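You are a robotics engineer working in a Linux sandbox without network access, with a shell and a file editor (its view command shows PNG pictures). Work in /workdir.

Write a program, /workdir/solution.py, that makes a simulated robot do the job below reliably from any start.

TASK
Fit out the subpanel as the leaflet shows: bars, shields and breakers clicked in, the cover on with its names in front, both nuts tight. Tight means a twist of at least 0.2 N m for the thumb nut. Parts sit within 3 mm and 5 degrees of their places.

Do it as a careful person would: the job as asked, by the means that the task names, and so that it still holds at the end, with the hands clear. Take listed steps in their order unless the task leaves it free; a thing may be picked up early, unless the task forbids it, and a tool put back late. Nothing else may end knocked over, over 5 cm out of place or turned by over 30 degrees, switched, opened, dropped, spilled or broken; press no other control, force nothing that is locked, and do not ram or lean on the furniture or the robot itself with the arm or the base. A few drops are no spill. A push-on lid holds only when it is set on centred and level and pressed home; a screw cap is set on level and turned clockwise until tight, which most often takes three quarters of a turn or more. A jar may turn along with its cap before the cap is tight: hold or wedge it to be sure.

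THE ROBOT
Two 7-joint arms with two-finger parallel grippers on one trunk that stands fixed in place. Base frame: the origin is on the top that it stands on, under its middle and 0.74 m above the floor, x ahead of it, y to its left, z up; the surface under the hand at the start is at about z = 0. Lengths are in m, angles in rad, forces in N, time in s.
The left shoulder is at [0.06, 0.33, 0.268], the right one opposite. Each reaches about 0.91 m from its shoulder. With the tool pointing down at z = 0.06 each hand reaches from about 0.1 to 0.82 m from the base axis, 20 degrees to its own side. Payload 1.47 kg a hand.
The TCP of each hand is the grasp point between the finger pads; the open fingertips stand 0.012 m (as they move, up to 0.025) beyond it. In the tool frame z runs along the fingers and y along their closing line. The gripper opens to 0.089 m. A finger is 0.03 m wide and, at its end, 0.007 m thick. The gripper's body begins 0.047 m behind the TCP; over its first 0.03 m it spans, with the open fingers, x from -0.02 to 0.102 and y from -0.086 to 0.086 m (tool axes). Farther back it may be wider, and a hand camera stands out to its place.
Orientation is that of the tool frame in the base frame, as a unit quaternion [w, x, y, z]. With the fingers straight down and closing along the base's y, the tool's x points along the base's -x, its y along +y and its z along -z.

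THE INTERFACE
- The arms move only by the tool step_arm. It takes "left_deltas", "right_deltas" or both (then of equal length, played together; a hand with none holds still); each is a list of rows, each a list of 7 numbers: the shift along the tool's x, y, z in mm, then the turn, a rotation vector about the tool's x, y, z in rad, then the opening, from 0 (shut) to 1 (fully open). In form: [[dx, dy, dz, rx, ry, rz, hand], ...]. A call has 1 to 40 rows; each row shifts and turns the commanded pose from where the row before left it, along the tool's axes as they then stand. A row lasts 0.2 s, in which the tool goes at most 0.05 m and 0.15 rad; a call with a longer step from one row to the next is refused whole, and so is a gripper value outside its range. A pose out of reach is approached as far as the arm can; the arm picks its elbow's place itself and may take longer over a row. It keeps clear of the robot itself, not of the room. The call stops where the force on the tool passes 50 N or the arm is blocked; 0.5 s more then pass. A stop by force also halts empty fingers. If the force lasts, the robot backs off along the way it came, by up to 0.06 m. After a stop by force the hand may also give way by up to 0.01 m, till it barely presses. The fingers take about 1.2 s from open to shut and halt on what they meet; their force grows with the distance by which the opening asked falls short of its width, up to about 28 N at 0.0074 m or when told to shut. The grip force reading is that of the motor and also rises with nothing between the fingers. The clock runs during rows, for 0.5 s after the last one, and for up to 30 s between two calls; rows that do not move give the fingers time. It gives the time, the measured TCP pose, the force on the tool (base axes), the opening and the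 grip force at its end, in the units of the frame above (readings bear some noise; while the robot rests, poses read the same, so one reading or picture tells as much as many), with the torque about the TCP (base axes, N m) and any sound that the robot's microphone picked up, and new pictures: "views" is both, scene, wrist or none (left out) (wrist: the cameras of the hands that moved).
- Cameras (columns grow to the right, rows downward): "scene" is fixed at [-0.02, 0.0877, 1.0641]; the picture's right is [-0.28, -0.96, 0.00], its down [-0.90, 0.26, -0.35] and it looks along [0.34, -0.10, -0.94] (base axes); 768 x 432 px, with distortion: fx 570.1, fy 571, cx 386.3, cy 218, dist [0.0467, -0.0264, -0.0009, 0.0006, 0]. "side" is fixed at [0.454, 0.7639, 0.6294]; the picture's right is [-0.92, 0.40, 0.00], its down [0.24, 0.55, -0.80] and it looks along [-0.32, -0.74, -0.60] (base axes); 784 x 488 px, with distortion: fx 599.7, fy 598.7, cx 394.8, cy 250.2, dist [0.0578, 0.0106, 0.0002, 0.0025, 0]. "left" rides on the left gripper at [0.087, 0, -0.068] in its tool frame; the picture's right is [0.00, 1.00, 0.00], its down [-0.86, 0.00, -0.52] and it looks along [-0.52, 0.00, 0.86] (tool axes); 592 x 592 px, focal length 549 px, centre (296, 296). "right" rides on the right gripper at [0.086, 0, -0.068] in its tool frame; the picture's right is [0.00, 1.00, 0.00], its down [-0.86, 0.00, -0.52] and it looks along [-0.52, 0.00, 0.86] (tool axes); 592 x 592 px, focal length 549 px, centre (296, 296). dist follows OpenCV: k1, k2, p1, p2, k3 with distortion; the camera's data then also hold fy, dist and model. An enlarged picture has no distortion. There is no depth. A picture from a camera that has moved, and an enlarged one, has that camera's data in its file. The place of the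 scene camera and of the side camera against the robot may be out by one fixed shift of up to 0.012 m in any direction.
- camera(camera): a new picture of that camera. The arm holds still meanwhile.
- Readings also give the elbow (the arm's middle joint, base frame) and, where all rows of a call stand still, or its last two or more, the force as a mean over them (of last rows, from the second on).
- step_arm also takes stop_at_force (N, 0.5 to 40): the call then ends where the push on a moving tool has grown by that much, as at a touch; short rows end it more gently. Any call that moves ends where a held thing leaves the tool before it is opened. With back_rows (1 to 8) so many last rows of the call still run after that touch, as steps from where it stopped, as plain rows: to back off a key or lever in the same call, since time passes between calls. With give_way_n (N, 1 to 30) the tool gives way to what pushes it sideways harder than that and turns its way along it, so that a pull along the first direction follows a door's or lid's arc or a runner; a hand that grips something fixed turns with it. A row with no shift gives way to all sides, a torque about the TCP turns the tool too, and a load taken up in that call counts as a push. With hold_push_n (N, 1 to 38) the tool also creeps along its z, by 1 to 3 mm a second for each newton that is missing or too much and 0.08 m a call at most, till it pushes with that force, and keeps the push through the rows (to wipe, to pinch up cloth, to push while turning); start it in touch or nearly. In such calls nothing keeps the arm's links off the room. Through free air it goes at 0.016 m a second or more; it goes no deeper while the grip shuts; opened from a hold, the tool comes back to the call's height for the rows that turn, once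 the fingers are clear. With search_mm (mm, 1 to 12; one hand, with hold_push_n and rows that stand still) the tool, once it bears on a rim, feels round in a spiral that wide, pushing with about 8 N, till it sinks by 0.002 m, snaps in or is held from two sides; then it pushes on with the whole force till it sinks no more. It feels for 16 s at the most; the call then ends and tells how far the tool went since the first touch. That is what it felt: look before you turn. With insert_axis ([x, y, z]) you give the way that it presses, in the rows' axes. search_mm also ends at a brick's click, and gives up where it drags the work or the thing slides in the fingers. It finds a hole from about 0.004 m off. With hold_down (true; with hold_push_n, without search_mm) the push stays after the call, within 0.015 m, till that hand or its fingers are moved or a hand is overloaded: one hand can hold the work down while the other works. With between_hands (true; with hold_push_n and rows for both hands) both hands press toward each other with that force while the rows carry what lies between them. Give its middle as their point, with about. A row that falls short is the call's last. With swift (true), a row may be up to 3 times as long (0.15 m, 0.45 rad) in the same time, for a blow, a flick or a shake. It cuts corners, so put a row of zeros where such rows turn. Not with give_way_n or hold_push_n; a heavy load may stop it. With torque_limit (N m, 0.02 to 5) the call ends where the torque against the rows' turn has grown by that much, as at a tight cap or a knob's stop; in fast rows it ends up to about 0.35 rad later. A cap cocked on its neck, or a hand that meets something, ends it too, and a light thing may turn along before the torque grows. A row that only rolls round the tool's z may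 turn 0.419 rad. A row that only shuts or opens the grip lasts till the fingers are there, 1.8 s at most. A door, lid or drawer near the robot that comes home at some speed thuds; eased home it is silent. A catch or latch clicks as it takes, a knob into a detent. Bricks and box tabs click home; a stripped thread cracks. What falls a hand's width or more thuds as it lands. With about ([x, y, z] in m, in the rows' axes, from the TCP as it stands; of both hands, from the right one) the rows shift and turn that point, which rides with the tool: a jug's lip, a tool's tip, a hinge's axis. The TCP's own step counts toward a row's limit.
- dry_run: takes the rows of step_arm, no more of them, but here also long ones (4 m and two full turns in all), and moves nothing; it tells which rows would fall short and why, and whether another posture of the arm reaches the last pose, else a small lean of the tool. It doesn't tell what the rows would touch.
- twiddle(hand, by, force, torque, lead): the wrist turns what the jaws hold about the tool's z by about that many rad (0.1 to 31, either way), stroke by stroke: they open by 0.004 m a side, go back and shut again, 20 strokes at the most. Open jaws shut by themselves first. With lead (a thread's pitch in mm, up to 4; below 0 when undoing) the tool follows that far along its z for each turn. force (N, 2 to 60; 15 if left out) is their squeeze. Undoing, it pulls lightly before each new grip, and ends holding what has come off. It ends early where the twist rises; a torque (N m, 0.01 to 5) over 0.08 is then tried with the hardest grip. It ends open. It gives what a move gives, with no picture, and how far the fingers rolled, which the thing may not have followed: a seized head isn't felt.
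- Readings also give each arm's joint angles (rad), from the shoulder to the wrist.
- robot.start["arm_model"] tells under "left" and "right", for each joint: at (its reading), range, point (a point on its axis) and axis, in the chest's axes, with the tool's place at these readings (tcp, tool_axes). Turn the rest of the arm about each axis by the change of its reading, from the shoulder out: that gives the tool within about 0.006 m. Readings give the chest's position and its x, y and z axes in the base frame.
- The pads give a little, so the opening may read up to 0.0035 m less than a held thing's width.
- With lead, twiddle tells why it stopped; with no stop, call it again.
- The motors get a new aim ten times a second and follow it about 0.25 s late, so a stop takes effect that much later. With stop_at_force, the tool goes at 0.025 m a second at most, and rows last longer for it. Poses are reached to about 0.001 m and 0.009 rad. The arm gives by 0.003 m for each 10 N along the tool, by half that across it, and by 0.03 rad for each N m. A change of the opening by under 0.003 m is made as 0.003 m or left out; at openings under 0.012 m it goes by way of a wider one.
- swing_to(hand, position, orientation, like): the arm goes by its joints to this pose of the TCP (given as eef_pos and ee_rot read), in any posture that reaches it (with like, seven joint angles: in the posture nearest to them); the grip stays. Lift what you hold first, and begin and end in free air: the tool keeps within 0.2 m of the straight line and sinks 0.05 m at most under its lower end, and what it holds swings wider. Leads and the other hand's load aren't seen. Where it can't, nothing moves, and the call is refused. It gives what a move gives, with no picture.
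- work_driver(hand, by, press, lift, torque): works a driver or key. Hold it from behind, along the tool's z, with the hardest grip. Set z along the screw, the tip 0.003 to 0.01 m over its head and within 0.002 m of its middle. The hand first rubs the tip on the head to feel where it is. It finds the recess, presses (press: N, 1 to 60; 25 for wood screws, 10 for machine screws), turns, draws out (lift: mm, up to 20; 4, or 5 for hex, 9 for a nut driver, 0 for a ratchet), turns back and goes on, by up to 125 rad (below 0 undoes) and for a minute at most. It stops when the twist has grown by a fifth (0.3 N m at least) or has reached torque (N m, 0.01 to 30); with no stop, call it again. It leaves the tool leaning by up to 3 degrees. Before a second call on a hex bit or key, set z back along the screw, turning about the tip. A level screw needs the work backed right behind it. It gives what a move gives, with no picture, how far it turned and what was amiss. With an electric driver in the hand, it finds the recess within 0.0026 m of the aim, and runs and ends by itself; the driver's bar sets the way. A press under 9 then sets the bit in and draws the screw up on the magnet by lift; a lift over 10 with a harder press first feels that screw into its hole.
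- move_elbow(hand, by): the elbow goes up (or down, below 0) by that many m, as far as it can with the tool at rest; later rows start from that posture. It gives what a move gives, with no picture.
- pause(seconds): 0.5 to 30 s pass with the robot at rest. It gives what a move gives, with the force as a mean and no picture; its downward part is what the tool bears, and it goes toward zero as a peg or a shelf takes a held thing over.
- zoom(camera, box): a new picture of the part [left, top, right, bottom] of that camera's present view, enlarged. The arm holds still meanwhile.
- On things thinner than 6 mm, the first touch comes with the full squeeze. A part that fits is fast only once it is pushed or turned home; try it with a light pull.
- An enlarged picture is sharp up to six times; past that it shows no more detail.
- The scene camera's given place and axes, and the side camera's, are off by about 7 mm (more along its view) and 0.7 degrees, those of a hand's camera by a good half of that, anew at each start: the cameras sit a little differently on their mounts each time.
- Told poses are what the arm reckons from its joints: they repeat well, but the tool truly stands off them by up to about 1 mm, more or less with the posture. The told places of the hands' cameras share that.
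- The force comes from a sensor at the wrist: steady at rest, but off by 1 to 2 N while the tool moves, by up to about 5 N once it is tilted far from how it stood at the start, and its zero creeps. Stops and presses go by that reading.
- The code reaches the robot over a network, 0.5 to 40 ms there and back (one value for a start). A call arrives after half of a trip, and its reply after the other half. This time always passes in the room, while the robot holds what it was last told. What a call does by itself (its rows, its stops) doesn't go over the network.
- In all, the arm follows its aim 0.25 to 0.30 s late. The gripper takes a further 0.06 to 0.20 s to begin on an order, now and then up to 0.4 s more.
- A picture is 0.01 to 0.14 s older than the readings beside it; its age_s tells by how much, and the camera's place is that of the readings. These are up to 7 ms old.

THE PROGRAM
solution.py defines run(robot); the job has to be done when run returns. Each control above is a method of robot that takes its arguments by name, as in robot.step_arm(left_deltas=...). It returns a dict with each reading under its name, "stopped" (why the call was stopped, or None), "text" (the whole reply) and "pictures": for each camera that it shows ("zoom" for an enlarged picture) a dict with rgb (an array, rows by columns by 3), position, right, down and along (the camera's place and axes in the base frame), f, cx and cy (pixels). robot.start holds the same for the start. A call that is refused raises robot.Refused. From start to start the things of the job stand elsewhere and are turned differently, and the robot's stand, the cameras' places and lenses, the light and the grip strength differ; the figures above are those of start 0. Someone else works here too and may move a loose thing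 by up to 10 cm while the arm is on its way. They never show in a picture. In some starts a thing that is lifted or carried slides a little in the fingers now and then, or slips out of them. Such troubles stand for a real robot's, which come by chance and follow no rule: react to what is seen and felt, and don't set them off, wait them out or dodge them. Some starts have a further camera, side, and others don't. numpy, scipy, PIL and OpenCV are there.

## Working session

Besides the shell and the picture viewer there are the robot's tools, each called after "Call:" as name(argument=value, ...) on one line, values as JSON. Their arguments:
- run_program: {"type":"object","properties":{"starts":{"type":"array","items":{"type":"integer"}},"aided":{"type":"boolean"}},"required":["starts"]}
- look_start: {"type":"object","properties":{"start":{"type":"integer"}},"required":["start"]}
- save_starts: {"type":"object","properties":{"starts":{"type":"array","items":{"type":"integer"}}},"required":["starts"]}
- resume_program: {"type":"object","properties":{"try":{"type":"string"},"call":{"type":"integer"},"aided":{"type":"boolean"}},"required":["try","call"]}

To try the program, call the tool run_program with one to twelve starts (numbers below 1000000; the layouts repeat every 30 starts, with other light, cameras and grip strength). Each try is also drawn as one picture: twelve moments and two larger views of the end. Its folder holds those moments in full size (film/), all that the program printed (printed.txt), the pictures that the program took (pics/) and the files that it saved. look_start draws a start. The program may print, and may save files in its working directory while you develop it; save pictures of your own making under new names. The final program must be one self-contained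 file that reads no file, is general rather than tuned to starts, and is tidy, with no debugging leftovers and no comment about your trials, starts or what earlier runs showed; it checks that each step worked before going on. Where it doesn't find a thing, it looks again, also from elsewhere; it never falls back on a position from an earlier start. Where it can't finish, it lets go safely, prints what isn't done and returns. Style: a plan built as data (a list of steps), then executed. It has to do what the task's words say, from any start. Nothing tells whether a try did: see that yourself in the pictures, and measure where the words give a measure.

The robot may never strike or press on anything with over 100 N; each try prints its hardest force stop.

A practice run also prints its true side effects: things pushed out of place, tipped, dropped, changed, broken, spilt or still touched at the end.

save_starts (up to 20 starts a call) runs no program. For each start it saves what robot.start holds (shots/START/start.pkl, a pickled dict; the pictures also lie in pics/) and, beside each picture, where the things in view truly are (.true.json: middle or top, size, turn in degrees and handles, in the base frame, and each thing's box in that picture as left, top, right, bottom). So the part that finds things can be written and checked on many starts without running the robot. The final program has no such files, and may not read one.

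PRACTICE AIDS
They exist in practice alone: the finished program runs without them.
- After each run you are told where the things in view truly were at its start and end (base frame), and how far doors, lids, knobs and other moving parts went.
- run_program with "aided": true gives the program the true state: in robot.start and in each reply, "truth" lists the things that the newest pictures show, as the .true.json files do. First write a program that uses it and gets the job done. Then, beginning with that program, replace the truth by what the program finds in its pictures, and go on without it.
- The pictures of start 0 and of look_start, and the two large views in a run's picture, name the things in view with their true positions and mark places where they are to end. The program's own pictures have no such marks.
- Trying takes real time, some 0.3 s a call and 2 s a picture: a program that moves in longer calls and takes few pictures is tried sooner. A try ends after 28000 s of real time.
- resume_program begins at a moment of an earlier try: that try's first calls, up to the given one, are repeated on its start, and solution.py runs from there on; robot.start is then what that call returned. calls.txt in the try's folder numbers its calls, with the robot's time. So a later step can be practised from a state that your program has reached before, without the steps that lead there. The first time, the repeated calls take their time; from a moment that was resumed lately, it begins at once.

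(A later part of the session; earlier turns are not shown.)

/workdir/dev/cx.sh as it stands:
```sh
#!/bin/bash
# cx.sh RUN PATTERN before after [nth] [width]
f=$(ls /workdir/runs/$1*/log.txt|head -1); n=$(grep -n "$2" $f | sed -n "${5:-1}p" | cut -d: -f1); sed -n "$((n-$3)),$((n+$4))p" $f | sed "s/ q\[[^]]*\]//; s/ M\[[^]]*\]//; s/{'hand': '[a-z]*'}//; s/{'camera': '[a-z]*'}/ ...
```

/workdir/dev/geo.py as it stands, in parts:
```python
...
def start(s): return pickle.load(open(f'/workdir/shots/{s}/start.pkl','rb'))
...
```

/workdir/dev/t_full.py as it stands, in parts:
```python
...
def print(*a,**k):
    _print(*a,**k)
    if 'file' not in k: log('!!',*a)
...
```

```bash
cd /workdir/dev; ./cx.sh 023_start4 'neutral bar is not where' 14 40 1 150 | grep -v "swing\|camera"; ./cx.sh 023_start4 'ground bar is not where' 14 2 1 150; grep -a "^survey" ../runs/023*/log.txt | cut -c1-220
```

```text
 fit neutral bar [-2.37 -1.98 -1.77] [ 1.1 -0.54 -0.16] 0.04/0.44 ERR [-3.5 -1.8 -5.8] tilt 1/1
 fit neutral bar [-9.65 -4.12 7.89] [ 1.45 -2.66 -0.15] 0.11/0.36 ERR [-11.2 -4.1 3.8] tilt 1/3
 fit box [-0.03 -0.26 0.01] [ 0.05 -0.12 0.06] 0.91/0.73 ERR [ 0.5 -1.7 0. ] tilt 0/0
 #53 step_ r p[358.7 91.5 130.2] F[0.7, 0.2, -0.7] o11.2/27.9 
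 #54 step_ r p[358.7 90. 72.8] F[0.5, 0.3, -0.8] o10.8/27.8 {'stop_at_force': 8} 
 #55 step_ r p[358. 91.4 64.9] F[0.7, -0.3, -0.4] o10.8/27.7 {'stop_at_force': 5} 
 #56 step_ r p[355.2 89.7 55.4] F[-1.3, -2.6, 40.0] o11.2/27.6 {'hold_push_n': 36.12446525032895} {'heard': 'snap'}
 #57 step_ r p[355.5 90. 55.5] F[1.6, 2.4, 0.3] o11.2/27.8 {'hold_push_n': 1.5} 
 #58 step_ r p[356. 88.3 56.1] F[1.8, 0.0, 2.6] o14.8/0.1 
 #59 step_ r p[378.3 95.5 120.2] F[0.4, -0.2, -0.2] o14.8/0.0 
 fit neutral bar [ 0.52 -0.4 0.92] [-0.25 0.13 0.34] 0.00/0.53 ERR [ 0.1 -0.9 1.6] tilt 0/0
!! neutral bar in the white socket: the neutral bar is not where it was
 #61 step_ r p[378.8 95.9 169.7] F[0.9, -0.1, -0.4] o14.8/0.0 
 fit box [-0.97 1.13 0.15] [-0.13 -0.08 -0.49] 0.87/0.63 ERR [-0.5 -0.5 0.2] tilt 0/0
 seen neutral bar [65, 67] 0.31 0.29/0.32 [237 -55 22] ERR [-113.9 -143. -11.5] tilt 0/90
 seen neutral bar [65, 67] 0.15 0.48/0.17 [325 -23 3] ERR [ -25.7 -110.7 -30.2] tilt 0/90
 seen neutral bar [65, 67] 0.00 0.44/0.00 [379 -22 1] ERR [ 28.1 -110.2 -32.3] tilt 0/90
 seen neutral bar [65, 67] 0.51 0.76/0.33 [429 229 22] ERR [ 78.3 141.4 -11. ] tilt 0/104
 seen neutral bar [69, 71, 73] 0.00 0.56/0.22 [432 212 25] ERR [ 81.3 123.9 -7.6] tilt 0/90
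 fit neutral bar [-1.95 -1.38 -0.23] [-0.86 -1.4 -0.48] 0.15/0.61 ERR [-2.5 -1.6 0.3] tilt 0/2
 found neutral bar [350.8 87.6 33.5] ERR [-0.2 -0.4 0.5] tilt 0/0
 #74 step_ l p[425.5 245.6 180.2] F[0.0, 0.1, -0.1] o0.0/22.5 
 #76 step_ l p[350.4 87.9 74.8] F[0.2, -0.1, 0.0] o0.0/23.0 {'stop_at_force': 6} 
 #77 step_ l p[350.7 87.3 67.5] F[-0.1, 0.5, 0.7] o0.0/22.2 {'stop_at_force': 3} {'stopped': 'stopped in row 12 (left hand): touch'}
 #78 step_ l p[350.5 87.8 67.4] F[-5.3, 3.5, 41.3] o0.0/22.1 {'hold_push_n': 35.95730791928439} 
 #79 step_ l p[350.7 87.4 67.5] F[0.0, -0.1, 0.7] o0.0/22.2 {'hold_push_n': 1.5} 
 #80 step_ l p[350.1 88.5 137.8] F[0.3, -0.2, 0.0] o0.0/22.5 
 fit neutral bar [-0.8 1.02 0.39] [-0.35 -0.05 0.05] 0.16/0.77 ERR [-1.2 0.5 1.1] tilt 0/0
 take right neutral bar [350. 89. 34.] w 8 dir [ 0. 0. -1.] cpu 68
 fit neutral bar [ 0.79 -0.1 -0.34] [1.47 0.55 0.22] 0.13/0.68 ERR [-0.3 0.1 0.7] tilt 0/1
 #86 step_ r p[350.7 87.8 105.2] F[0.7, -0.1, 0.1] o14.8/0.0 
 #87 step_ r p[350.6 87.1 60.6] F[0.6, -0.2, 0.5] o14.8/0.0 {'stop_at_force': 8} 
 #88 step_ r p[350.4 87.7 60.7] F[0.1, 2.4, 0.5] o8.0/28.1 
 #89 step_ r p[350.4 87.7 60.7] F[0.2, 1.0, 0.5] o8.0/28.0 {'stop_at_force': 3.5} {'stopped': 'stopped in row 15 (right hand): touch'}
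...
 fit ground bar [-0.37 -0.64 -0.48] [1.31 1. 0.17] 0.55/0.47 ERR [-1.1 -0.9 -0.2] tilt 1/1
 fit ground bar [ 1.79 -0.5 2.57] [ 1.04 -0.62 0.21] 0.58/0.57 ERR [ 0.7 -0.7 2.8] tilt 1/1
 fit box [0.03 0.98 0.06] [-0.05 0.14 -0.05] 0.86/0.78 ERR [ 0.6 -0.7 0.1] tilt 0/0
 #115 step_ r p[251. 63.6 122.1] F[1.0, 0.0, 0.7] o8.0/27.5 
 #116 step_ r p[251.6 62.7 64.9] F[1.0, 0.2, 0.8] o8.0/27.7 {'stop_at_force': 8} 
 #117 step_ r p[251.6 63.3 58.6] F[1.1, -0.2, 0.9] o8.0/27.5 {'stop_at_force': 5} {'stopped': 'stopped in row 14 (right hand): touch', 'heard': 'snap'
 #118 step_ r p[251.5 62.9 58.4] F[-0.1, -3.9, 41.8] o8.0/27.9 {'hold_push_n': 36.01864776411471} 
 #119 step_ r p[251.6 63.3 58.5] F[3.0, 2.1, 1.1] o8.0/27.8 {'hold_push_n': 1.5} 
 #120 step_ r p[250.8 62.6 58.5] F[1.0, 0.5, 0.9] o15.2/0.1 
 #121 step_ r p[251.9 63.9 128.5] F[1.2, -0.1, 1.0] o15.2/0.1 
 #122 camera 
 fit ground bar [ 0.01 0.32 -1.29] [ 0.07 -0.67 -0.26] 0.45/0.62 ERR [ 0. -0.4 -0.7] tilt 0/1
 seen ground bar [122] 0.32 0.58/0.83 [245 60 23] ERR [ -6.7 -2.5 -10.2] tilt 0/8
 fit ground bar [0.1 0.07 0.21] [ 0.12 0.02 -0.02] 0.63/0.83 ERR [ -6.6 -2.5 -10. ] tilt 0/8
!! ground bar in the green socket: the ground bar is not where it was
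 #123 step_ r p[252.1 63.5 169.9] F[0.9, -0.1, 1.1] o15.2/0.2 
 #124 swing r p[ 195.4 -603.3 250.5] F[0.8, -0.1, 0.8] o15.2/0.0 
...
../runs/023_start39/log.txt:survey 56s ['30', '20', '15', '15', '20', '30', '20', '15'] ['[ 3.  -2.1  2.6] r[ 0.   0.1 -0.2]', '[ 0.7 -0.9 -3.5] r[-0.1 -0.2 -0.1]']
../runs/023_start4/log.txt:survey 55s ['30', '20', '15', '15', '20', '30', '20', '15'] ['[-2.4  0.7  0.5] r[-0.   0.1  0.2]', '[ 1.4 -0.8  2.4] r[-0.  -0.  -0.1]']
../runs/023_start6/log.txt:survey 58s ['30', '20', '15', '15', '20', '30', '20', '15'] ['[-1.5  1.2  2.5] r[-0.2 -0.4 -0. ]', '[-1.1 -4.8  1.2] r[ 0.2 -0.2 -0. ]']
../runs/023_start7/log.txt:survey 55s ['30', '20', '15', '15', '20', '30', '20', '15'] ['[-0.7 -2.1  3.8] r[0.1 0.2 0.1]', '[ 0.6  1.  -3.4] r[ 0.   0.1 -0.1]']
```

```bash
cd /workdir/dev; cat ../src/c_vision.py; sed -n 128,302p ../src/c_vision2.py
```

```text
# ---------------------------------------------------------------- vision

class View:
    """A picture with its camera; screens are the (shape, pose) pairs that block the sight."""

    def __init__(self, picture, mount=np.eye(4), screens=()):
        self.focal = np.array([picture["f"], picture.get("fy", picture["f"])])
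        self.centre = np.array([picture["cx"], picture["cy"]]) - 0.5
        rgb = np.asarray(picture["rgb"], np.float32)
        if picture.get("dist") is not None:
            matrix = np.vstack([np.c_[np.diag(self.focal), self.centre], Z])
            rgb = cv2.undistort(rgb, matrix, np.asarray(picture["dist"], float))
        self.rgb = cv2.GaussianBlur(rgb, (0, 0), 0.7)
        self.size = np.array(rgb.shape[1::-1])
        self.told = shift(*np.array(picture["position"]) * 1000)
        axes = np.stack([picture["right"], picture["down"], picture["along"]], 1)
        self.told[:3, :3] = Rotation.from_matrix(axes).as_matrix()
        self.pose, self.screens = self.told @ mount, list(screens)

    @property
    def eye(self):
        return self.pose[:3, 3]

    def project(self, points):
        local = (points - self.eye) @ self.pose[:3, :3]
        return local[..., :2] / np.maximum(local[..., 2:], 1) * self.focal + self.centre

    def rays(self, pixels):
        flat = (np.atleast_2d(pixels) - self.centre) / self.focal
        return np.c_[flat, np.ones(len(flat))] @ self.pose[:3, :3].T

    def at_height(self, pixels, height):
        rays = self.rays(pixels)
        return self.eye + rays * (height - self.eye[2]) / np.minimum(rays[:, 2:], -0.05)

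    def scale(self, points):
        """Pixels to the mm at these points."""
        return self.focal[0] / np.maximum((points - self.eye) @ self.pose[:3, 2], 30)

    def frames(self, pixels, border=3):
        return ((pixels > border) & (pixels < self.size - 1 - border)).all(-1)

    def cast(self, rays, solids, grow=1.0):
        """How far along each ray a screen or one of the solids is met, and the colour there."""
        reach, colours = np.full(len(rays), np.inf), np.full(len(rays), "", "U8")
        for shape, pose in [*self.screens, *solids]:
            aside = norm(np.cross(unit(rays), apply(pose, shape.middle) - self.eye), axis=1)
            near = np.flatnonzero(aside < shape.radius + 2 * grow)
            if len(near):
                met, prisms = shape.cast(pose, self.eye, rays[near], grow)
                first = met < reach[near]
                reach[near[first]], colours[near[first]] = met[first], shape.colours[prisms[first]]
        return reach, colours

    def sees(self, points, screens=()):
        seen = self.frames(self.project(points))
        seen[seen] = self.cast(points[seen] - self.eye, screens)[0] > 1
        return seen

    def shows(self, shape, pose, screens):
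        """The share of a shape that is in sight."""
        points = shape.skin[::len(shape.skin) // 100 + 1]
        return self.sees(apply(pose, points) + 3 * Z, screens).mean()

    def ridges(self, solids):
        """For eight directions, where an edge runs that way that is none of the solids' edges."""
        dx, dy = (cv2.Sobel(self.rgb, -1, *order) / 8 for order in ((1, 0), (0, 1)))
        strength = np.sqrt((dx ** 2 + dy ** 2).sum(2))
        doubled = np.arctan2(2 * (dx * dy).sum(2), (dx ** 2 - dy ** 2).sum(2))
        crest = cv2.Canny(np.uint8(self.rgb), 16, 28, L2gradient=True) > 0
        ridges = [crest * strength / (strength + 8) * ramp(-np.cos(doubled - turned), 0.5, 0.9)
                  for turned in np.arange(8, dtype=np.float32) * np.pi / 4]
        for shape, pose in solids:
            probe = Probe(self, shape, pose, 1)
            half = probe.edges[:, 3:6] @ pose[:3, :3].T * shape.spacing / 2
            ends = np.stack([self.project(probe.points + way) for way in (-half, half)], 1)
            du, dv = (ends[:, 1] - ends[:, 0]).T
            for i, ridge in enumerate(ridges):
                alike = np.cos(2 * np.arctan2(dv, du) - i * np.pi / 4) > 0.3
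                cv2.polylines(ridge, list(np.int32(ends[alike].round())), False, 0.0, 4)
        return ridges

    def sample(self, look, pixels):
        columns, rows = np.moveaxis(np.rint(pixels.clip(0, self.size - 1)).astype(int), -1, 0)
        return self.likeness[look][rows, columns] / 255

    def likeness(self):
        """For each look that a surface may have, how well each pixel fits it, from 0 to 255."""
        hue, depth, value = cv2.split(cv2.cvtColor(self.rgb / 255, cv2.COLOR_RGB2HSV))
        depth = depth * ramp(value, 0.03, 0.15)

        def tint(middle, width, pale, full):
            off = np.abs((hue - middle + 180) % 360 - 180)
            return ramp(off, width + 6, width) * ramp(depth, pale, full)

        looks = {"red": tint(352, 14, 0.1, 0.2), "green": tint(135, 35, 0.1, 0.22),
                 "blue": tint(225, 15, 0.24, 0.34), "yellow": tint(49, 8, 0.5, 0.64),
                 "brass": tint(43, 7, 0.25, 0.4) * ramp(value, 0.15, 0.3),
                 "orange": tint(17, 8, 0.55, 0.68)}
        wood = tint(32, 22, 0.08, 0.22)
        grey = (1 - wood) * ramp(depth, 0.45, 0.3) * (1 - looks["red"]) * (1 - looks["green"])
        light = value / cv2.blur(value, (81, 81)).clip(0.05)
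        pale = value * (1 - depth)
        looks.update(grey=grey, foreign=1 - wood, bright=ramp(light, 0.9, 1.3), value=value,
                     paper=ramp(pale / np.percentile(pale, 90), 0.6, 0.8) * ramp(depth, 0.3, 0.2),
                     white=grey * ramp(pale / cv2.blur(pale, (81, 81)).clip(0.05), 0.9, 1.5),
                     black=ramp(light, 0.9, 0.55),
                     dark=np.maximum(grey * ramp(light, 1.4, 0.8), ramp(light, 0.6, 0.35)))
        return {name: np.uint8(255 * look) for name, look in looks.items()}


Cue = namedtuple("Cue", "look colours weight")
PALE = ["white", "metal"]


def colour_score(view, shape, pose, cues, screens):
    """How much more a view has the cues' looks on a shape at this pose than round it.

    Pale flanks mirror the wood, so they count little.
    """
    middle = apply(pose, shape.middle)
    cell = np.clip(shape.radius / 18, 1.5, 8)
    steps = np.arange(-1.15 * shape.radius - 4 * cell, 1.15 * shape.radius + 5 * cell, cell)
    pixels = view.project(middle) + lattice(steps, steps) * view.scale(middle)
    rays = view.rays(pixels)
    reach, met = shape.cast(pose, view.eye, rays)
    flank = shape.cast(shift(z=0.2) @ pose, view.eye, rays)[0] > reach - 0.1
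    weights = np.where(flank & np.isin(shape.colours, PALE)[met], 0.1, 1)
    limit = np.where(met < 0, view.focal[0] / view.scale(middle), reach)
    seen = view.frames(pixels) & (view.cast(rays, screens, 0.0)[0] > limit)
    score = 0.0
    for cue in cues:
        on = np.isin(shape.colours, cue.colours)[met]
        grown = cv2.dilate(np.uint8(on).reshape(len(steps), -1), np.ones((5, 5), np.uint8))
        inside, round_it = (view.sample(cue.look, pixels) @ mask / max(mask.sum(), 1)
                            for mask in (on * seen * weights, (grown.ravel() > on) * seen))
        score += cue.weight * max(inside - round_it, 0)
    return score


class Probe:
    """The contrast in a picture across the visible edges of a shape."""

    def __init__(self, view, shape, pose, reach, screens=()):
        edges = shape.edges
        sight = apply(inverse(pose), view.eye) - edges[:, :3]
        first, second = ((sight * edges[:, i:i + 3]).sum(1) > 0 for i in (6, 9))
        edges = edges[np.where(edges[:, 12] > 0, first ^ second, first | second)]
        edges = edges[view.sees(apply(pose, edges[:, :3]), screens)]
        rays = apply(pose, edges[:, :3]) - view.eye
        self.edges = edges[shape.cast(pose, view.eye, rays, -0.2)[0] > 1]
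        self.points, self.reach = apply(pose, self.edges[:, :3]), reach
        self.pixels = view.project(self.points)
        along = unit(view.project(self.points + self.edges[:, 3:6] @ pose[:3, :3].T) - self.pixels)
        across = np.c_[-along[:, 1], along[:, 0]]
        self.gain = np.stack([((view.project(self.points + 0.1 * axis) - self.pixels)
                               * across).sum(1) * 10 for axis in (X, Y, Z)], 1)
        self.contrast = np.zeros((len(self.points), 2 * reach + 1))
        if len(self.points):
            steps = np.arange(-reach - 0.5, reach + 1)[:, None]
            lines = self.pixels[:, None] + steps * across[:, None]
            colours = sum(cv2.remap(view.rgb, np.float32(lines + aside * along[:, None]), None,
                                    cv2.INTER_LINEAR, borderMode=cv2.BORDER_REPLICATE)
                          for aside in (-1.5, 0, 1.5)) / 3
            self.contrast = norm(np.diff(colours, axis=1), axis=2)

    def jacobian(self, origin):
        """Pixels across each edge for a nudge of the shape about origin."""
        return np.c_[self.gain, np.cross(self.points - origin, self.gain)]

    def peaks(self):
        """Where the contrast peaks along each line, and how clearly (0 for no peak)."""
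        before, here, after = self.contrast[:, :-2], self.contrast[:, 1:-1], self.contrast[:, 2:]
        fine = 0.5 * (after - before) / np.maximum(2 * here - before - after, 1e-3)
        nearby = maximum_filter1d(self.contrast, 7, axis=1)[:, 1:-1]
        peak = (here > before) & (here >= after) & (here > 0.5 * nearby) & (here > 3)
        return np.arange(1 - self.reach, self.reach) + fine * peak, peak * here / (here + 12)

    def match(self, moved, width):
        """How far each edge, moved by so many pixels, is off its peak, and the weight of that."""
        places, clarity = self.peaks
        off = places - moved[:, None]
        weights = clarity * np.exp(-0.5 * (off / width) ** 2)
        best = np.arange(len(off)), weights.argmax(1)
        return off[best], weights[best]


def slack(across, up, tilt, heading):
    """How far a pose may be off: in mm across and up, in degrees of tilt and heading."""
    return slack_in(np.eye(4), (across, across, up), (tilt, tilt, heading))


def slack_in(axes, shifts, turns):
    """The same along and about the axes of a pose; each column is one likely nudge."""
    return np.kron(np.eye(2), axes[:3, :3]) * np.r_[shifts, np.multiply(turns, DEG)]


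def rough_step(probes, origin, doubt):
    """The nudge that lays the most edges on contrast, found by narrowing random search."""
    jacobian = np.vstack([probe.jacobian(origin) for probe in probes]) @ doubt
    clarity = np.vstack([probe.peaks[1] for probe in probes])
    thin = len(clarity) // 700 + 1
    jacobian, clarity = jacobian[::thin], np.pad(clarity[::thin], ((0, 0), (3, 3)))
    draw, lines = np.random.default_rng(0), np.arange(len(clarity))[:, None]
    steps = draw.normal(size=(1500, 6))
    for share, blur in ((0.4, 1.6), (0.2, 1.2), (0.1, 0.9), (0.05, 0.7)):
        places = np.rint(jacobian @ steps.T).astype(int) + clarity.shape[1] // 2
        scores = gaussian_filter1d(clarity, blur)[lines, places.clip(0, clarity.shape[1] - 1)]
        best = steps[np.argsort(-scores.sum(0) * (1 - 0.004 * (steps ** 2).sum(1)))[:20]]
        steps = np.vstack([best, best.repeat(30, 0) + draw.normal(size=(600, 6)) * share])
    return doubt @ best[0]


Fit = namedtuple("Fit", "pose support count")


def fit(views, shape, pose, doubt, screens=()):
    """Lays the shape's edges on those in the views; support is the share that found one."""
    guess, scale = pose, max(view.scale(apply(pose, shape.middle)) for view in views)
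    sizes, stiffness = norm(doubt, axis=0), 2 * inverse(doubt @ doubt.T)
    wide = int(np.clip(2 * scale * (sizes[:3].max() + shape.radius * sizes[3:].max()), 6, 60))
    for reach in (wide, wide // 3 + 5, 5):
        probes = [Probe(view, shape, pose, reach, screens) for view in views]
        jacobians = [probe.jacobian(pose[:3, 3]) for probe in probes]
        jacobian = np.vstack(jacobians)
        if len(jacobian) < 10:
            return Fit(guess, 0.0, 0)
        drift, step = step_between(guess, pose), np.zeros(6)
        if reach > 5:
            step = rough_step(probes, pose[:3, 3], doubt * (1 if reach == wide else 0.3))
        for width in (1.5, 1.2, 1.0, 0.8, 0.8):
            off, weights = np.hstack([probe.match(part @ step, width)
                                      for probe, part in zip(probes, jacobians)])
            step = step + np.linalg.solve(jacobian.T * weights @ jacobian + stiffness,
                                          jacobian.T * weights @ off - stiffness @ (drift + step))
        pose = nudged(pose, step)
    return Fit(pose, float(np.minimum(2 * weights, 1).mean()), len(weights))


def fit_mount(views, shape, guesses):
    """How the camera truly sits on the hand, and the pose of a shape that stands on the table.

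    The guesses are the poses at which the shape appears in each of the views.
    """
    mount, pose = inverse(views[0].told) @ views[0].pose, guesses[0]
    doubt = np.r_[slack(50, 0.7, 0.1, 20).diagonal(), 4, 4, 8, np.full(3, 0.6 * DEG)]
    for _ in range(3):
        normal, pull = np.diag(1 / doubt ** 2), np.zeros(12)
        pull[2:5] = -np.r_[pose[2, 3], swing(Z, pose[:3, 2])[:2]] / doubt[2:5] ** 2
        pull[6:] = -step_between(np.eye(4), mount) / doubt[6:] ** 2
        for view, guess in zip(views, guesses):
            seen = fit([view], shape, guess, slack(1.5, 1.5, 0.5, 0.5))
            probe = Probe(view, shape, seen.pose, 3)
            by_shape = probe.jacobian(pose[:3, 3])
            by_mount = -probe.jacobian(view.eye) @ np.kron(np.eye(2), view.pose[:3, :3])
            jacobian = np.c_[by_shape, by_mount]
            weight = 20 * ramp(seen.support, 0.3, 0.6) / max(len(jacobian), 1)
            normal += weight * jacobian.T @ jacobian
            pull += weight * jacobian.T @ by_shape @ step_between(pose, seen.pose)
        step = np.linalg.solve(normal, pull)
        pose, mount = nudged(pose, step[:6]), nudged(mount, step[6:])
        guesses = [pose] * len(views)
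        for view in views:
            view.pose = view.told @ mount
    return mount, pose


class Clues:
    """What a view tells of where a kind of thing lies, leaving out what known solids explain."""

    def __init__(self, view, kind, solids):
        self.view, self.shape = view, kind.shape
        columns, rows = (np.arange(2, length, 4) for length in view.size)
        reach, colours = view.cast(view.rays(lattice(columns, rows)), solids, 0.0)

        def picture(cells):
            return cv2.resize(cv2.dilate(np.float32(cells).reshape(len(rows), -1), None),
                              view.size.tolist(), interpolation=cv2.INTER_NEAREST)

        self.depth = picture(np.minimum(reach, 2000))
        self.gains = []
        for cue in kind.cues:
            known = np.isin(colours, [*SOURCES.get(cue.look, set(colours) - {""}), "paper", "ink"])
            gain = np.float32(view.likeness[cue.look]) / 255 - 0.4 * (cue.weight > 0)
            self.gains.append(cue.weight * np.minimum(gain, 1 - picture(known)))
        self.bearers = [np.isin(kind.shape.patches[2], cue.colours) for cue in kind.cues]
        self.pale = np.isin(kind.shape.patches[2], PALE)
        self.size = kind.shape.radius * view.scale(view.at_height(view.size / 2, 30)[0])
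        self.ridges, self.lines = view.ridges(solids), None

    def place(self, poses, points):
        """For each pose and point: the number of its pixel, whether it is in sight, and where."""
        local = (np.float32(inverse(self.view.pose) @ poses)[:, :3]
                 @ np.float32(np.c_[points, np.ones(len(points))].T))
        depth, (width, height) = np.maximum(local[:, 2], 1), self.view.size.tolist()
        u, v = (local[:, i] / depth * float(self.view.focal[i]) + float(self.view.centre[i] + 0.5)
                for i in (0, 1))
        framed = (u > 1) & (u < width - 1) & (v > 1) & (v < height - 1)
        number = (v.astype(np.int32) * width + u.astype(np.int32)) * framed
        return number, framed & (depth < self.depth.ravel()[number] + 4), np.array([u, v])

    def votes(self, points):
        """How much each point looks like the thing's middle, and whether it is in sight."""
        look = cv2.resize(sum(gain.clip(0) for gain in self.gains), None, fx=0.25, fy=0.25,
                          interpolation=cv2.INTER_AREA)
        blobs = cv2.GaussianBlur(look, (0, 0), self.size / 12, borderType=cv2.BORDER_CONSTANT)
        blobs -= 0.7 * cv2.GaussianBlur(blobs, (0, 0), self.size / 4)
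        (number,), (seen,), _ = self.place(np.eye(4)[None], points)
        return cv2.resize(blobs.clip(0) ** 0.5, self.view.size.tolist()).ravel()[number] * seen, seen

    def focus(self, share):
        """Blurs the edges to suit poses that are off by this share of the thing's size."""
        blur = float(np.clip(0.4 * share * self.size, 1.2, 6))
        self.lines = np.array([cv2.GaussianBlur(ridge, (0, 0), blur).ravel() * 2.5 * blur
                               for ridge in self.ridges]).clip(0, 0.8) - 0.2

    def rate(self, poses):
        """How well the colours and the edges agree with each of many poses."""
        eyes = np.float32((inverse(poses) @ self.view.pose)[:, :3, 3])

        def facing(points, normals):
            return eyes @ np.float32(normals.T) - np.float32((points * normals).sum(1))

        points, normals, _ = self.shape.patches
        number, seen, _ = self.place(poses, points)
        areas = facing(points, normals).clip(0) * seen
        areas[:, self.pale] *= np.maximum(poses[:, 2, :3] @ normals[self.pale].T, 0.1)
        colour = sum((gain.ravel()[number[:, on]] * areas[:, on]).sum(1)
                     for gain, on in zip(self.gains, self.bearers))
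        edges = self.shape.edges[::len(self.shape.edges) // 200 + 1]
        number, seen, pixels = self.place(poses, edges[:, :3])
        du, dv = self.place(poses, edges[:, :3] + edges[:, 3:6])[2] - pixels
        way = np.rint(np.arctan2(dv, du) * (8 / np.pi)).astype(np.int32) % 8
        one, other = (facing(edges[:, :3], edges[:, i:i + 3]) > 0 for i in (6, 9))
        seen &= np.where(edges[:, 12] > 0, one ^ other, one | other)
        return (12 * colour / norm(eyes - self.shape.middle, axis=1) / len(points),
                (self.lines[way, number] * seen).sum(1) / (0.6 * (edges[:, 12] == 0).sum()))


def leads(clues, kind):
    """The places where the views agree on the most of a thing's looks, the best first."""
    height = np.ptp(apply(kind.stances[0], kind.shape.skin)[:, 2]) / 2
    points = lattice(range(-40, 640, 8), range(-760, 760, 8), height + np.arange(-4, 80, 8))
    votes, voters = np.sum([clue.votes(points) for clue in clues], axis=0)
    votes /= voters + 0.5
    while votes.max() > 0.04:
        best = points[votes.argmax()]
        yield best
        votes[norm((points - best) * (1, 1, 0.3), axis=1) < kind.shape.radius] = 0


def scatter(shape, poses, shifts, turns, level):
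    """The poses shifted, and turned about the shape's own axes or, if level, about the vertical."""
    if level:
        turns = poses[:, 2, :3] * (poses[:, 2, :3] * turns).sum(1, keepdims=True)
    moved = poses.copy()
    moved[:, :3, :3] = poses[:, :3, :3] @ Rotation.from_rotvec(turns).as_matrix()
    moved[:, :3, 3] += (poses - moved)[:, :3, :3] @ shape.middle + shifts
    return moved


def fittest(kind, poses, scores, count):
    """The best poses that differ from one another."""
    corners = lattice(*zip(kind.shape.low, kind.shape.high))
    marks = np.array([apply(twin, corners) for twin in kind.twins])
    places = (poses[:, None, :3, 3] + corners @ poses[:, :3, :3].transpose(0, 2, 1)).reshape(-1, 24)
    chosen = []
    for _ in range(count):
        chosen.append(poses[scores.argmax()])
        apart = cdist(places, apply(chosen[-1], marks).reshape(-1, 24)).min(1)
        scores = scores - 10 * (apart < 0.55 * kind.shape.radius)
    return np.array(chosen)


def evolve(clues, kind, spot, level, draw):
    """Breeds poses of a thing near a spot, with ever smaller changes, to match the clues."""
    shape, count = kind.shape, 4000
    poses = np.array([turn(Z * heading) @ stance @ shift(*-shape.middle) for heading, stance
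                      in zip(draw.uniform(-np.pi, np.pi, count), itertools.cycle(kind.stances))])
    poses = scatter(shape, shift(*spot) @ poses,
                    draw.normal(size=(count, 3)) * (shape.radius / 4, shape.radius / 4, 10),
                    draw.normal(size=(count, 3)) * draw.choice([0.2, 0.6], (count, 1)), level)
    slender = shape.radius / norm((shape.high - shape.middle) * (1 - np.eye(3)), axis=1)
    for share, keep in ((0.14, 40), (0.1, 30), (0.07, 24), (0.05, 16), (0.035, 10), (0.02, 4)):
        for clue in clues:
            clue.focus(share)
        for _ in range(2):
            lowest = (poses[:, 2, :3] @ shape.skin[::5].T).min(1) + poses[:, 2, 3]
            scores = np.mean([sum(clue.rate(poses)) for clue in clues], axis=0) - ramp(lowest, -4, -40)
            parents = fittest(kind, poses, scores, keep)
            shifts, turns = draw.normal(size=(2, 720, 3)) * draw.uniform(0.3, 1.3, (720, 1)) * share
            poses = np.vstack([parents, scatter(shape, parents.repeat(720 // keep, 0),
                                                shifts * shape.radius * (0.5, 0.5, 1),
                                                turns * slender, level)])
    return parents


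def sightings(views, kind, solids, spot=None):
    """The best match for a kind of thing at a spot, or at each of the most likely ones."""
    clues, draw = [Clues(view, kind, solids) for view in views], np.random.default_rng(0)
    for lead in itertools.islice(leads(clues, kind), 4) if spot is None else [spot]:
        level, tilted = (
            max((examine(views, kind, pose, slack(1.5, 2, tilt, 60 / kind.shape.radius), solids)
                 for pose in evolve(clues, kind, lead, tilt < 0.3, draw)), key=merit)
            for tilt in (0.2, 0.3 + 70 / kind.shape.radius))
        pose, colour, support = tilted if merit(tilted) > merit(level) + 0.12 else level
        unexplained = np.mean([np.dot((1.4, 2.8), clue.rate(pose[None])) for clue in clues])
        points = apply(pose, kind.shape.skin)
        buried = sum((shape.near(at, points, 0)[1] < -2).sum() for shape, at in solids)
        yield Sighting(np.cbrt(np.clip([colour, support, unexplained], 0, 1).prod())
                       * ramp(buried / len(points), 0.4, 0.03), pose)


def read_order(view, leaflet):
    """The breakers in the leaflet's picture from above, left to right; None if unclear."""
    patches = (lattice(TOP_VIEW[0] + TOP_VIEW_SCALE * np.array(SLOTS), TOP_VIEW[1] - 5, 0)[:, None]
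               + lattice((-3, 0, 3), (-2, 0, 2), 0))
    readings = [np.array([view.sample(colour, view.project(apply(leaflet, patches + off))).mean(1)
                          for colour in BREAKERS]) for off in lattice(range(-4, 5), (-3, 0, 3), 0)]
    best = max(readings, key=lambda reading: reading.max(0).sum())
    second, first = np.sort(best, axis=0)[1:]
    if (first - second).min() < 0.3:
        return None
    return [list(BREAKERS.values())[i] for i in best.argmax(0)]


def find_cloth(views, solids):
    """Points that look like the wiping cloth in every view that shows them."""
    points = lattice(range(100, 700, 10), range(-700, 700, 10), range(10, 130, 10))
    votes = np.zeros(len(points))
    for view in views:
        pixels = view.project(points)
        orange = view.frames(pixels) & (view.sample("orange", pixels) > 0.4)
        votes[orange] += np.isinf(view.cast(points[orange] - view.eye, solids, 5.0)[0])
    points = points[votes >= 2]
    for view in views:
        orange = np.max([view.sample("orange", view.project(points) + off)
                         for off in lattice((-2, 2), (-2, 2))], axis=0) > 0.2
        points = points[orange | ~view.sees(points, solids)]
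    return points
```

```bash
cd /workdir/dev; ./cx.sh 023_start4 'neutral bar is not where' 32 0 1 150 | head -20;  python3 ob.py 023_start4 45 52 60 122 171 151
```

```text
 #39 swing r p[ 369.7 -318.7 259.9] F[0.8, 0.3, 0.4] o88.8/0.0 
 #40 swing r p[ 481.7 -394. 321.1] F[0.6, 0.3, 0.3] o88.8/0.0 
 #41 camera 
survey 55s ['30', '20', '15', '15', '20', '30', '20', '15'] ['[-2.4 0.7 0.5] r[-0. 0.1 0.2]', '[ 1.4 -0.8 2.4] r[-0. -0. -0.1]']
== neutral bar in the white socket cpu 55
 take right neutral bar [207. 246. 14.] w 8 dir [ 0.34 0. -0.94] cpu 56
 #42 step_ r p[ 481.4 -393.7 320.6] F[0.6, 0.0, -0.1] o14.8/0.1 
 #43 swing r p[370.7 -89.2 260.1] F[0.7, 0.2, 0.5] o14.8/0.1 
 #44 swing r p[206.6 215. 109.6] F[0.6, -0.1, 0.4] o14.8/0.0 
 #45 camera 
 fit neutral bar [1.69 3.35 1.38] [-0.49 -0.41 0.49] 0.60/0.42 ERR [-0. 1.3 -4.5] tilt 0/1
 seen neutral bar [45] 0.74 0.76/0.53 [208 247 20] ERR [-0.5 -0.5 0.5] tilt 0/0
 fit neutral bar [-0.25 0.11 0.27] [0.49 0.87 0.02] 0.78/0.54 ERR [-0.6 -0.5 0.7] tilt 0/1
 #46 step_ r p[207.4 230.2 89. ] F[0.5, -0.1, 0.8] o14.8/0.1 
 #47 step_ r p[208. 244. 45.6] F[0.6, 0.2, 0.3] o14.8/0.1 {'stop_at_force': 8} 
 #48 step_ r p[208. 244. 45.5] F[0.6, 0.3, 0.3] o11.2/27.7 
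 #49 step_ r p[207.9 244.1 55.3] F[0.7, 0.1, 0.0] o11.2/27.6 {'stop_at_force': 9} 
 #50 step_ r p[207.2 243.6 115.4] F[0.4, 0.4, -0.1] o11.2/28.3 
 #51 swing r p[356.6 88.2 133.9] F[0.4, -0.2, -0.6] o11.2/28.0 
 #52 camera 
```

View /tmp/m.png

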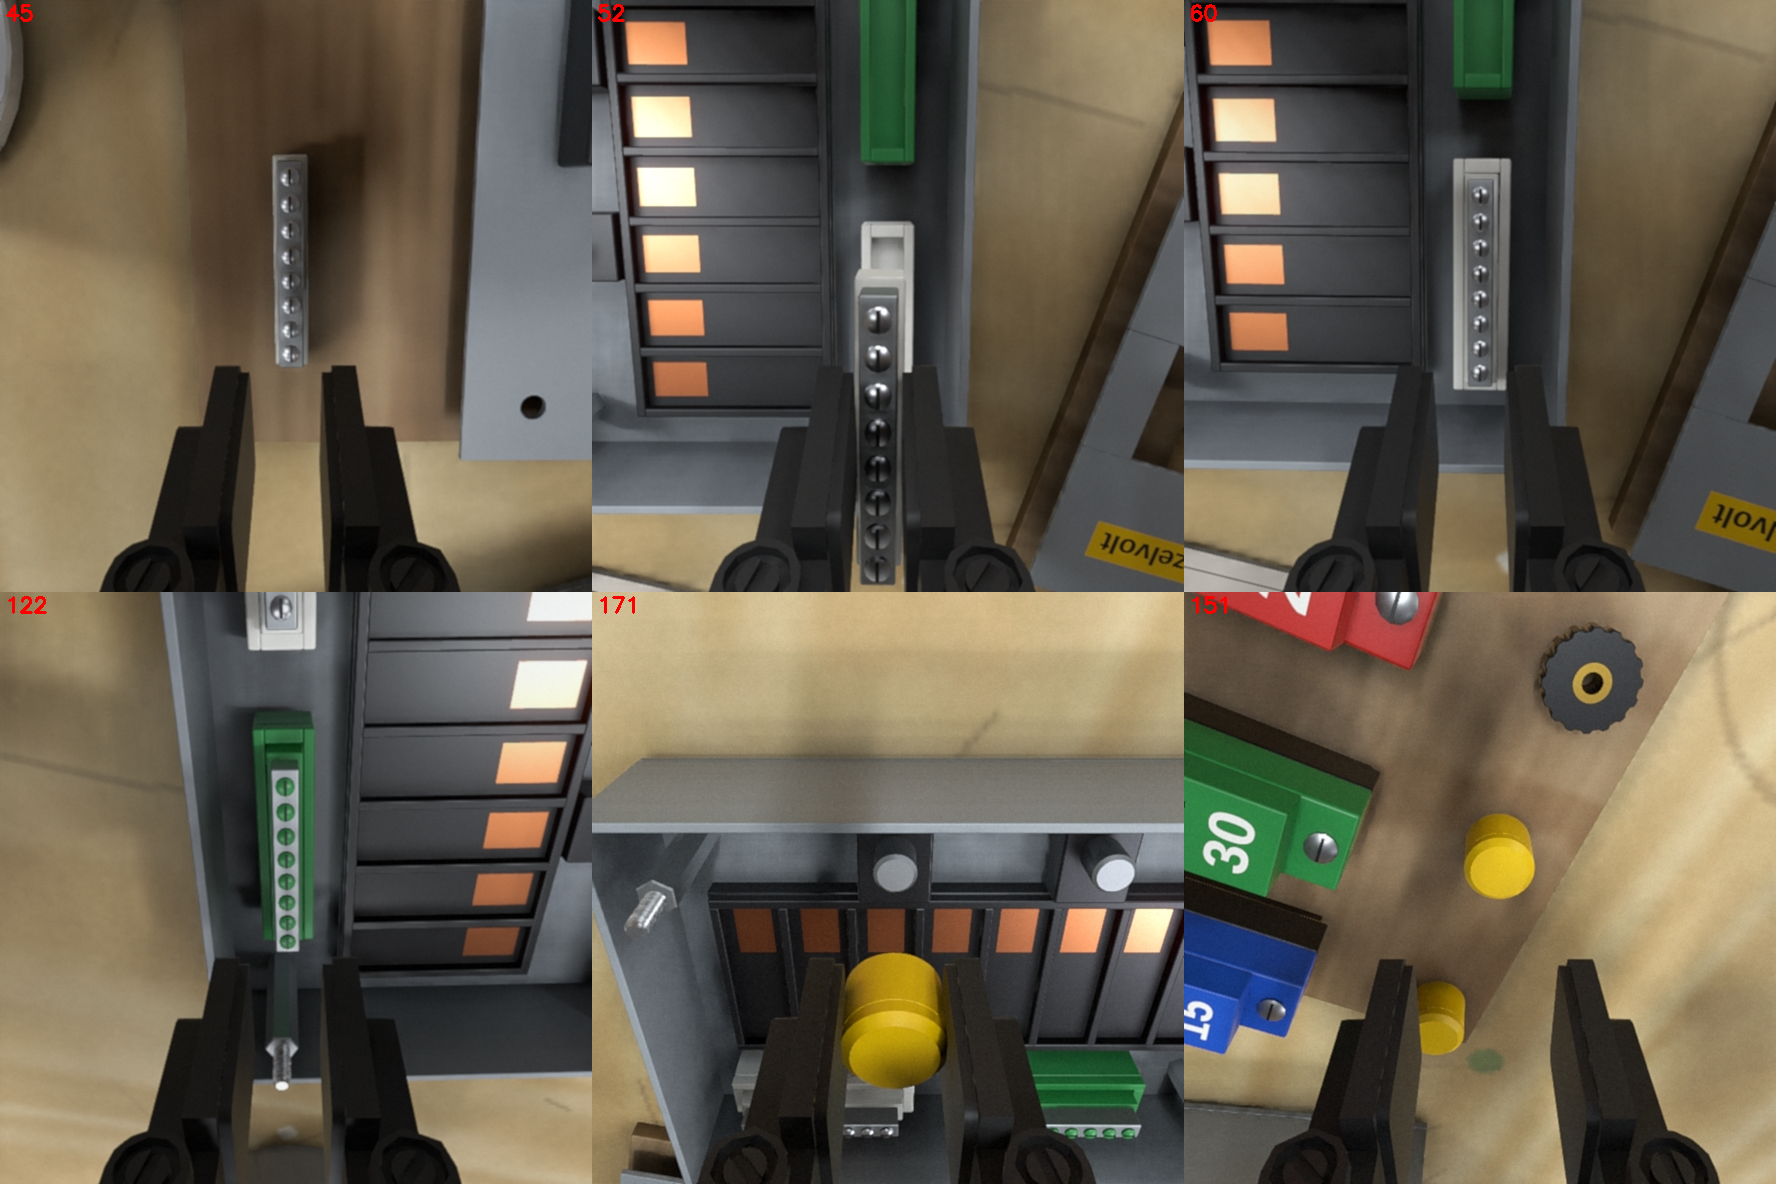

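```bash
cd /workdir; cat > solution.py <<'E'
def run(robot):
    print(robot.start['text'][:900])
    r=robot.camera(camera='right')
    for t in r.get('truth') or []:
        if 'neutral' in t['name'] or 'box' in t['name']: print({k:t[k] for k in ('name','centre','tilt') if k in t})
E
cp solution.py dev/probe_only.py
cd runs/022_start39/pics; python3 -c "
import cv2,numpy as np
cv2.imwrite('/tmp/m.png',np.hstack([cv2.imread(f) for f in ('054_right.png','062_right.png','081_right.png')]))"
```

```text
(no output)
```

Call:
resume_program(try="022_start39", call=53, aided=true)

```text
start 39: the program ran to its end; ended at 141 s after 1 calls; force stops 0; side effects: sp neutral is still touched; picture: runs/024_start39/film.png
truly, at the start (base frame, m): subpanel box middle [0.287, -0.09, 0.036], turned -15.0 degrees; panel cover middle [0.352, 0.189, 0.037], turned -95.0 degrees; neutral bar middle [0.202, 0.147, 0.02], turned -95.0 degrees; ground bar middle [0.212, 0.256, 0.02], turned -95.0 degrees; lug shield middle [0.195, -0.293, 0.019], turned -84.0 degrees; lug shield middle [0.201, -0.353, 0.019], turned -84.0 degrees; thirty amp breaker middle [0.394, -0.332, 0.039], turned -84.0 degrees; twenty amp breaker middle [0.288, -0.405, 0.039], turned -84.0 degrees; fifteen amp breaker middle [0.407, -0.456, 0.039], turned -84.0 degrees; fifteen amp breaker middle [0.276, -0.282, 0.039], turned -84.0 degrees; twenty amp breaker middle [0.388, -0.271, 0.039], turned -84.0 degrees; thirty amp breaker middle [0.282, -0.344, 0.039], turned -84.0 degrees; twenty amp breaker middle [0.401, -0.394, 0.039], turned -84.0 degrees; fifteen amp breaker middle [0.294, -0.467, 0.039], turned -84.0 degrees; thumb nut middle [0.207, -0.413, 0.017], turned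 -84.0 degrees; thumb nut middle [0.212, -0.472, 0.017], turned -84.0 degrees
truly, at the end (base frame, m): subpanel box middle [0.287, -0.09, 0.036], turned -15.0 degrees; panel cover middle [0.352, 0.189, 0.037], turned -95.0 degrees; neutral bar middle [0.207, -0.133, 0.034], turned -15.0 degrees; ground bar middle [0.212, 0.256, 0.02], turned -95.0 degrees; lug shield middle [0.195, -0.293, 0.019], turned -84.0 degrees; lug shield middle [0.201, -0.353, 0.019], turned -84.0 degrees; thirty amp breaker middle [0.394, -0.332, 0.039], turned -84.0 degrees; twenty amp breaker middle [0.288, -0.405, 0.039], turned -84.0 degrees; fifteen amp breaker middle [0.407, -0.456, 0.039], turned -84.0 degrees; fifteen amp breaker middle [0.276, -0.282, 0.039], turned -84.0 degrees; twenty amp breaker middle [0.388, -0.271, 0.039], turned -84.0 degrees; thirty amp breaker middle [0.282, -0.344, 0.039], turned -84.0 degrees; twenty amp breaker middle [0.401, -0.394, 0.039], turned -84.0 degrees; fifteen amp breaker middle [0.294, -0.467, 0.039], turned -84.0 degrees; thumb nut middle [0.207, -0.413, 0.017], turned -84.0 degrees; thumb nut middle [0.212, -0.472, 0.017], turned -84.0 degrees
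time_s: 141.3
left_eef_pos: [0.1698, 0.7, 0.2299]
left_ee_rot: [-0.002, 0.866, 0.501, 0.0]
left_force: [0.1, -0.4, -0.1]
left_mean force: [0.07, -0.32, -0.1]
left_torque: [0.06, 0.02, 0.0]
left_opening: 0.0887
left_finger_force: 0.0
left_joint angles: [-1.264, -0.281, -0.016, 2.325, -0.009, 1.094, -0.225]
left_elbow: [0.0499, 0.3009, 0.564]
right_eef_pos: [0.2063, -0.1338, 0.0604]
right_ee_rot: [0.019, 0.128, 0.992, 0.014]
right_force: [-0.2, -0.2, 2.2]
right_mean force: [0.77, 0.8, 7.59]
right_torque: [-0.04, 0.06, 0.0]
right_opening: 0.008
right_finger_force: 27.9
right_joint angles: [0.942, -0.487, -0.005, 3.065, -0.045, 0.52, -1.909]
right_elbow: [0.007, -0.4031, 0.552]
right joints allow a turn about the tool's z of: [3.316, -1.92]
the right tool went since the first touch: [-0.002, -0.0007, -0.001]
chest position: [0.0001, 0.0, 0.2682]
chest axes: [[1.0, 0.0, 0.0], [0.0, 1.0, 0.0],
{'name': 'subpanel box', 'centre': [0.287, -0.09, 0.036], 'tilt': 0}
{'name': 'neutral bar', 'centre': [0.207, -0.133, 0.034], 'tilt': 2}
```

View /tmp/m.png

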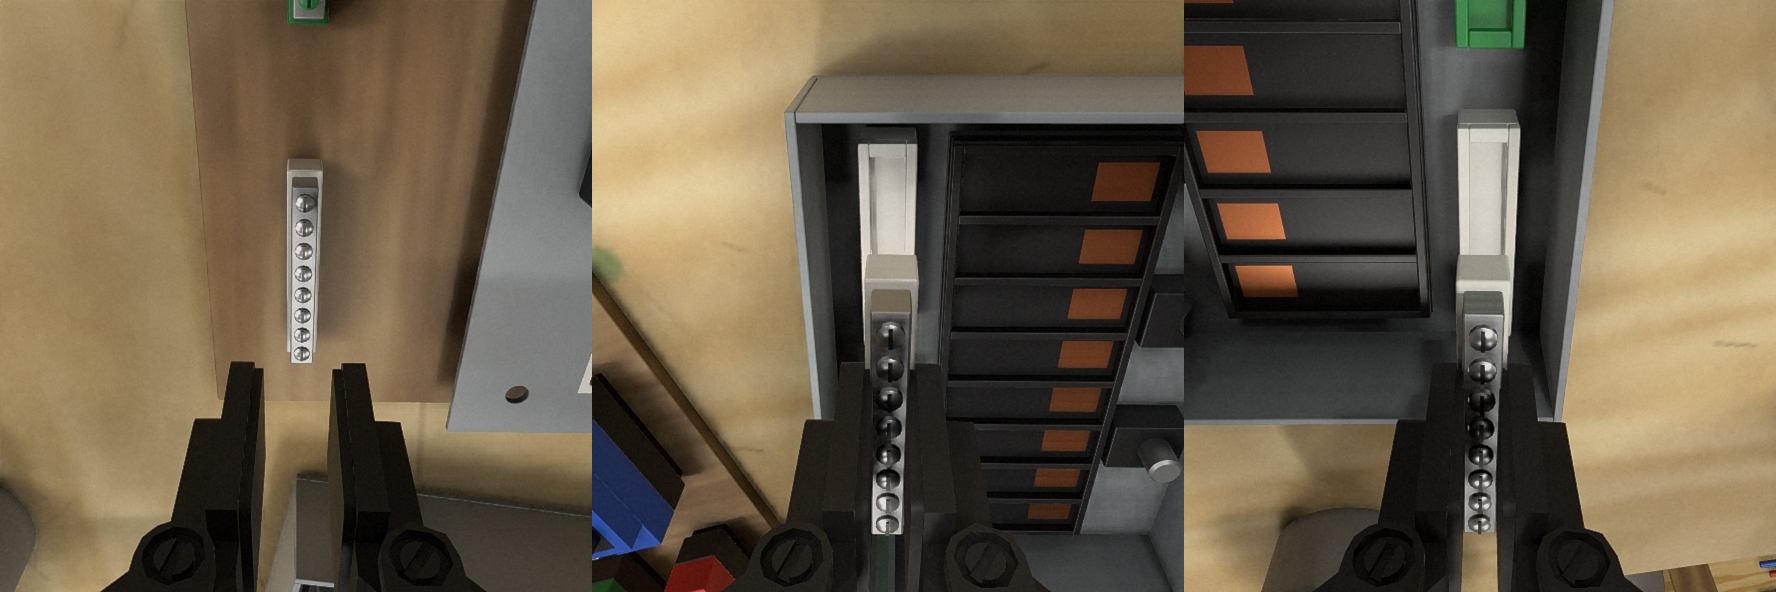

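```bash
cd /workdir/runs; python3 - <<'E'
L=[l.split() for l in open('022_start39/calls.txt') if l[0].isdigit()]
t=0;s=''
for n,tt,_,k in L:
    d=float(tt)-t;t=float(tt)
    if k=='camera':
        if s.count(' ')>6: print(s)
        s=f'{n}:'
    else: s+=f' {"w" if k=="swing_to" else "T" if k=="twiddle" else ""}{d:.1f}'
E
```

```text
49: 1.0 3.6 1.9 11.5 1.8 w3.6 1.8 w3.4
64: 1.1 3.5 3.9 2.6 1.8 1.2 1.4
94: 1.7 3.0 1.3 1.8 1.4 2.0 w2.8
102: 1.2 3.2 5.9 2.5 1.8 1.5 1.3 1.5 w1.3 4.0 2.2 2.6 1.8 1.3
123: 0.9 3.0 1.4 1.8 1.4 w3.1 w3.2
131: 1.3 3.2 5.6 2.6 1.8 1.2 1.4
143: 0.9 3.0 1.9 1.8 1.4 1.4 w1.9
151: 1.5 3.6 3.4 2.6 1.8 1.2 1.4
161: 0.9 3.0 1.8 1.8 1.4 1.3 w2.3
169: 1.7 3.6 3.4 2.5 1.8 1.0 1.4
189: 1.6 3.6 3.8 2.6 1.8 1.0 1.4
201: 0.9 3.0 1.7 1.8 1.4 w2.5 1.0
209: 1.6 3.6 3.0 2.6 1.8 1.5 1.4
219: 0.9 3.0 1.8 1.8 1.2 w2.1 1.0
227: 1.7 3.6 3.4 2.6 1.8 1.0 1.4
237: 1.0 3.0 1.9 1.8 1.4 w2.6 1.8
245: 1.6 3.6 3.6 2.6 1.8 0.9 1.4
255: 0.9 3.0 1.8 1.8 1.4 w1.7 1.0
263: 1.8 3.7 3.5 2.5 1.8 1.2 1.4
273: 0.9 3.0 1.9 1.8 1.2 w2.8 1.0
281: 2.6 3.6 3.5 2.6 1.8 0.9 1.4
300: 2.9 3.0 7.0 1.5 1.4 2.0 w1.6
327: 1.0 3.0 1.1 1.0 1.4 8.8 8.0 8.4 8.1 8.4 8.6 9.4 9.0 1.8 1.6 T12.9 1.4
361: 1.0 2.9 1.2 1.2 1.4 8.0 8.8 8.2 8.8 8.8 8.6 8.8 7.9 1.8 1.6 T12.6 1.4
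```

```bash
cd /workdir; grep -a -h "stopped" runs/02[03]*/log.txt runs/018*/log.txt | sed "s/.*'stopped': //; s/in row [0-9]* ([a-z]* hand)//; s/[0-9.]\+/N/g; s/right/left/g" | cut -c1-170 | sort | uniq -c | sort -rn | head -20; cat > solution.py <<'E'
def run(robot):
    print({k:v for k,v in robot.start.items() if not k.startswith(('left_','right_','chest')) and k not in ('text','pictures','truth','arm_model')})
E
```

```text
    162 'stopped : touch'}
     20 'the twist at the wrist rose to the torque asked for', 'fingers rolled': 'N', 'strokes': 'N'}
     20 'stopped : the torque grew by the amount asked'}
     12 'stopped : it sank and bears again, or is held from two sides', 'the left tool went since the first touch': '[-N, N, -N]'}
      4 'stopped : it sank and bears again, or is held from two sides', 'the left tool went since the first touch': '[-N, -N, -N]'}
      3 'stopped : it sank and bears again, or is held from two sides', 'the left tool went since the first touch': '[N, N, -N]'}
      3 'stopped : it sank and bears again, or is held from two sides', 'the left tool went since the first touch': '[-N, N, N]'}
      2 'stopped : the held thing left the tool'}
      2 'stopped : the force on the tool passed its limit at N N (the readings are from after the stop)', 'stops so far': 'N, the hardest at N N'}
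      2 'stopped (left hand): the held thing left the tool', 'stopped (left hand)': 'the held thing left the tool'}
      1 'stopped : touch', 'stops so far': 'N, the hardest at N N'}
      1 'stopped : touch', 'heard': 'snap'}
      1 'stopped : it sank and bears again, or is held from two sides', 'the left tool went since the first touch': '[N, N, N]'}
      1 'stopped : it sank and bears again, or is held from two sides', 'the left tool went since the first touch': '[N, N, -N]', 'heard': 'snap'}
      1 'stopped : it sank and bears again, or is held from two sides', 'the left tool went since the first touch': '[N, -N, -N]'}
      1 'stopped : it sank and bears again, or is held from two sides', 'the left tool went since the first touch': '[-N, N, -N]', 'heard': 'snap'}
      1 'stopped : it sank and bears again, or is held from two sides', 'the left tool went since the first touch': '[-N, -N, N]'}
      1 'stopped : it sank and bears again, or is held from two sides', 'the left tool went since the first touch': '[-N, -N, -N]', 'heard': 'snap'}
      1 'stopped (left hand): the force on the tool passed its limit at N N (the readings are from after the stop)', 'stops so far': 'N, the hardest at N N', 'stopped (left hand)
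      1 !! ground bar in the green socket: the left arm was stopped (stopped : the force on the tool changed by as much as was asked; the commanded pose now lies on the row's lin
```

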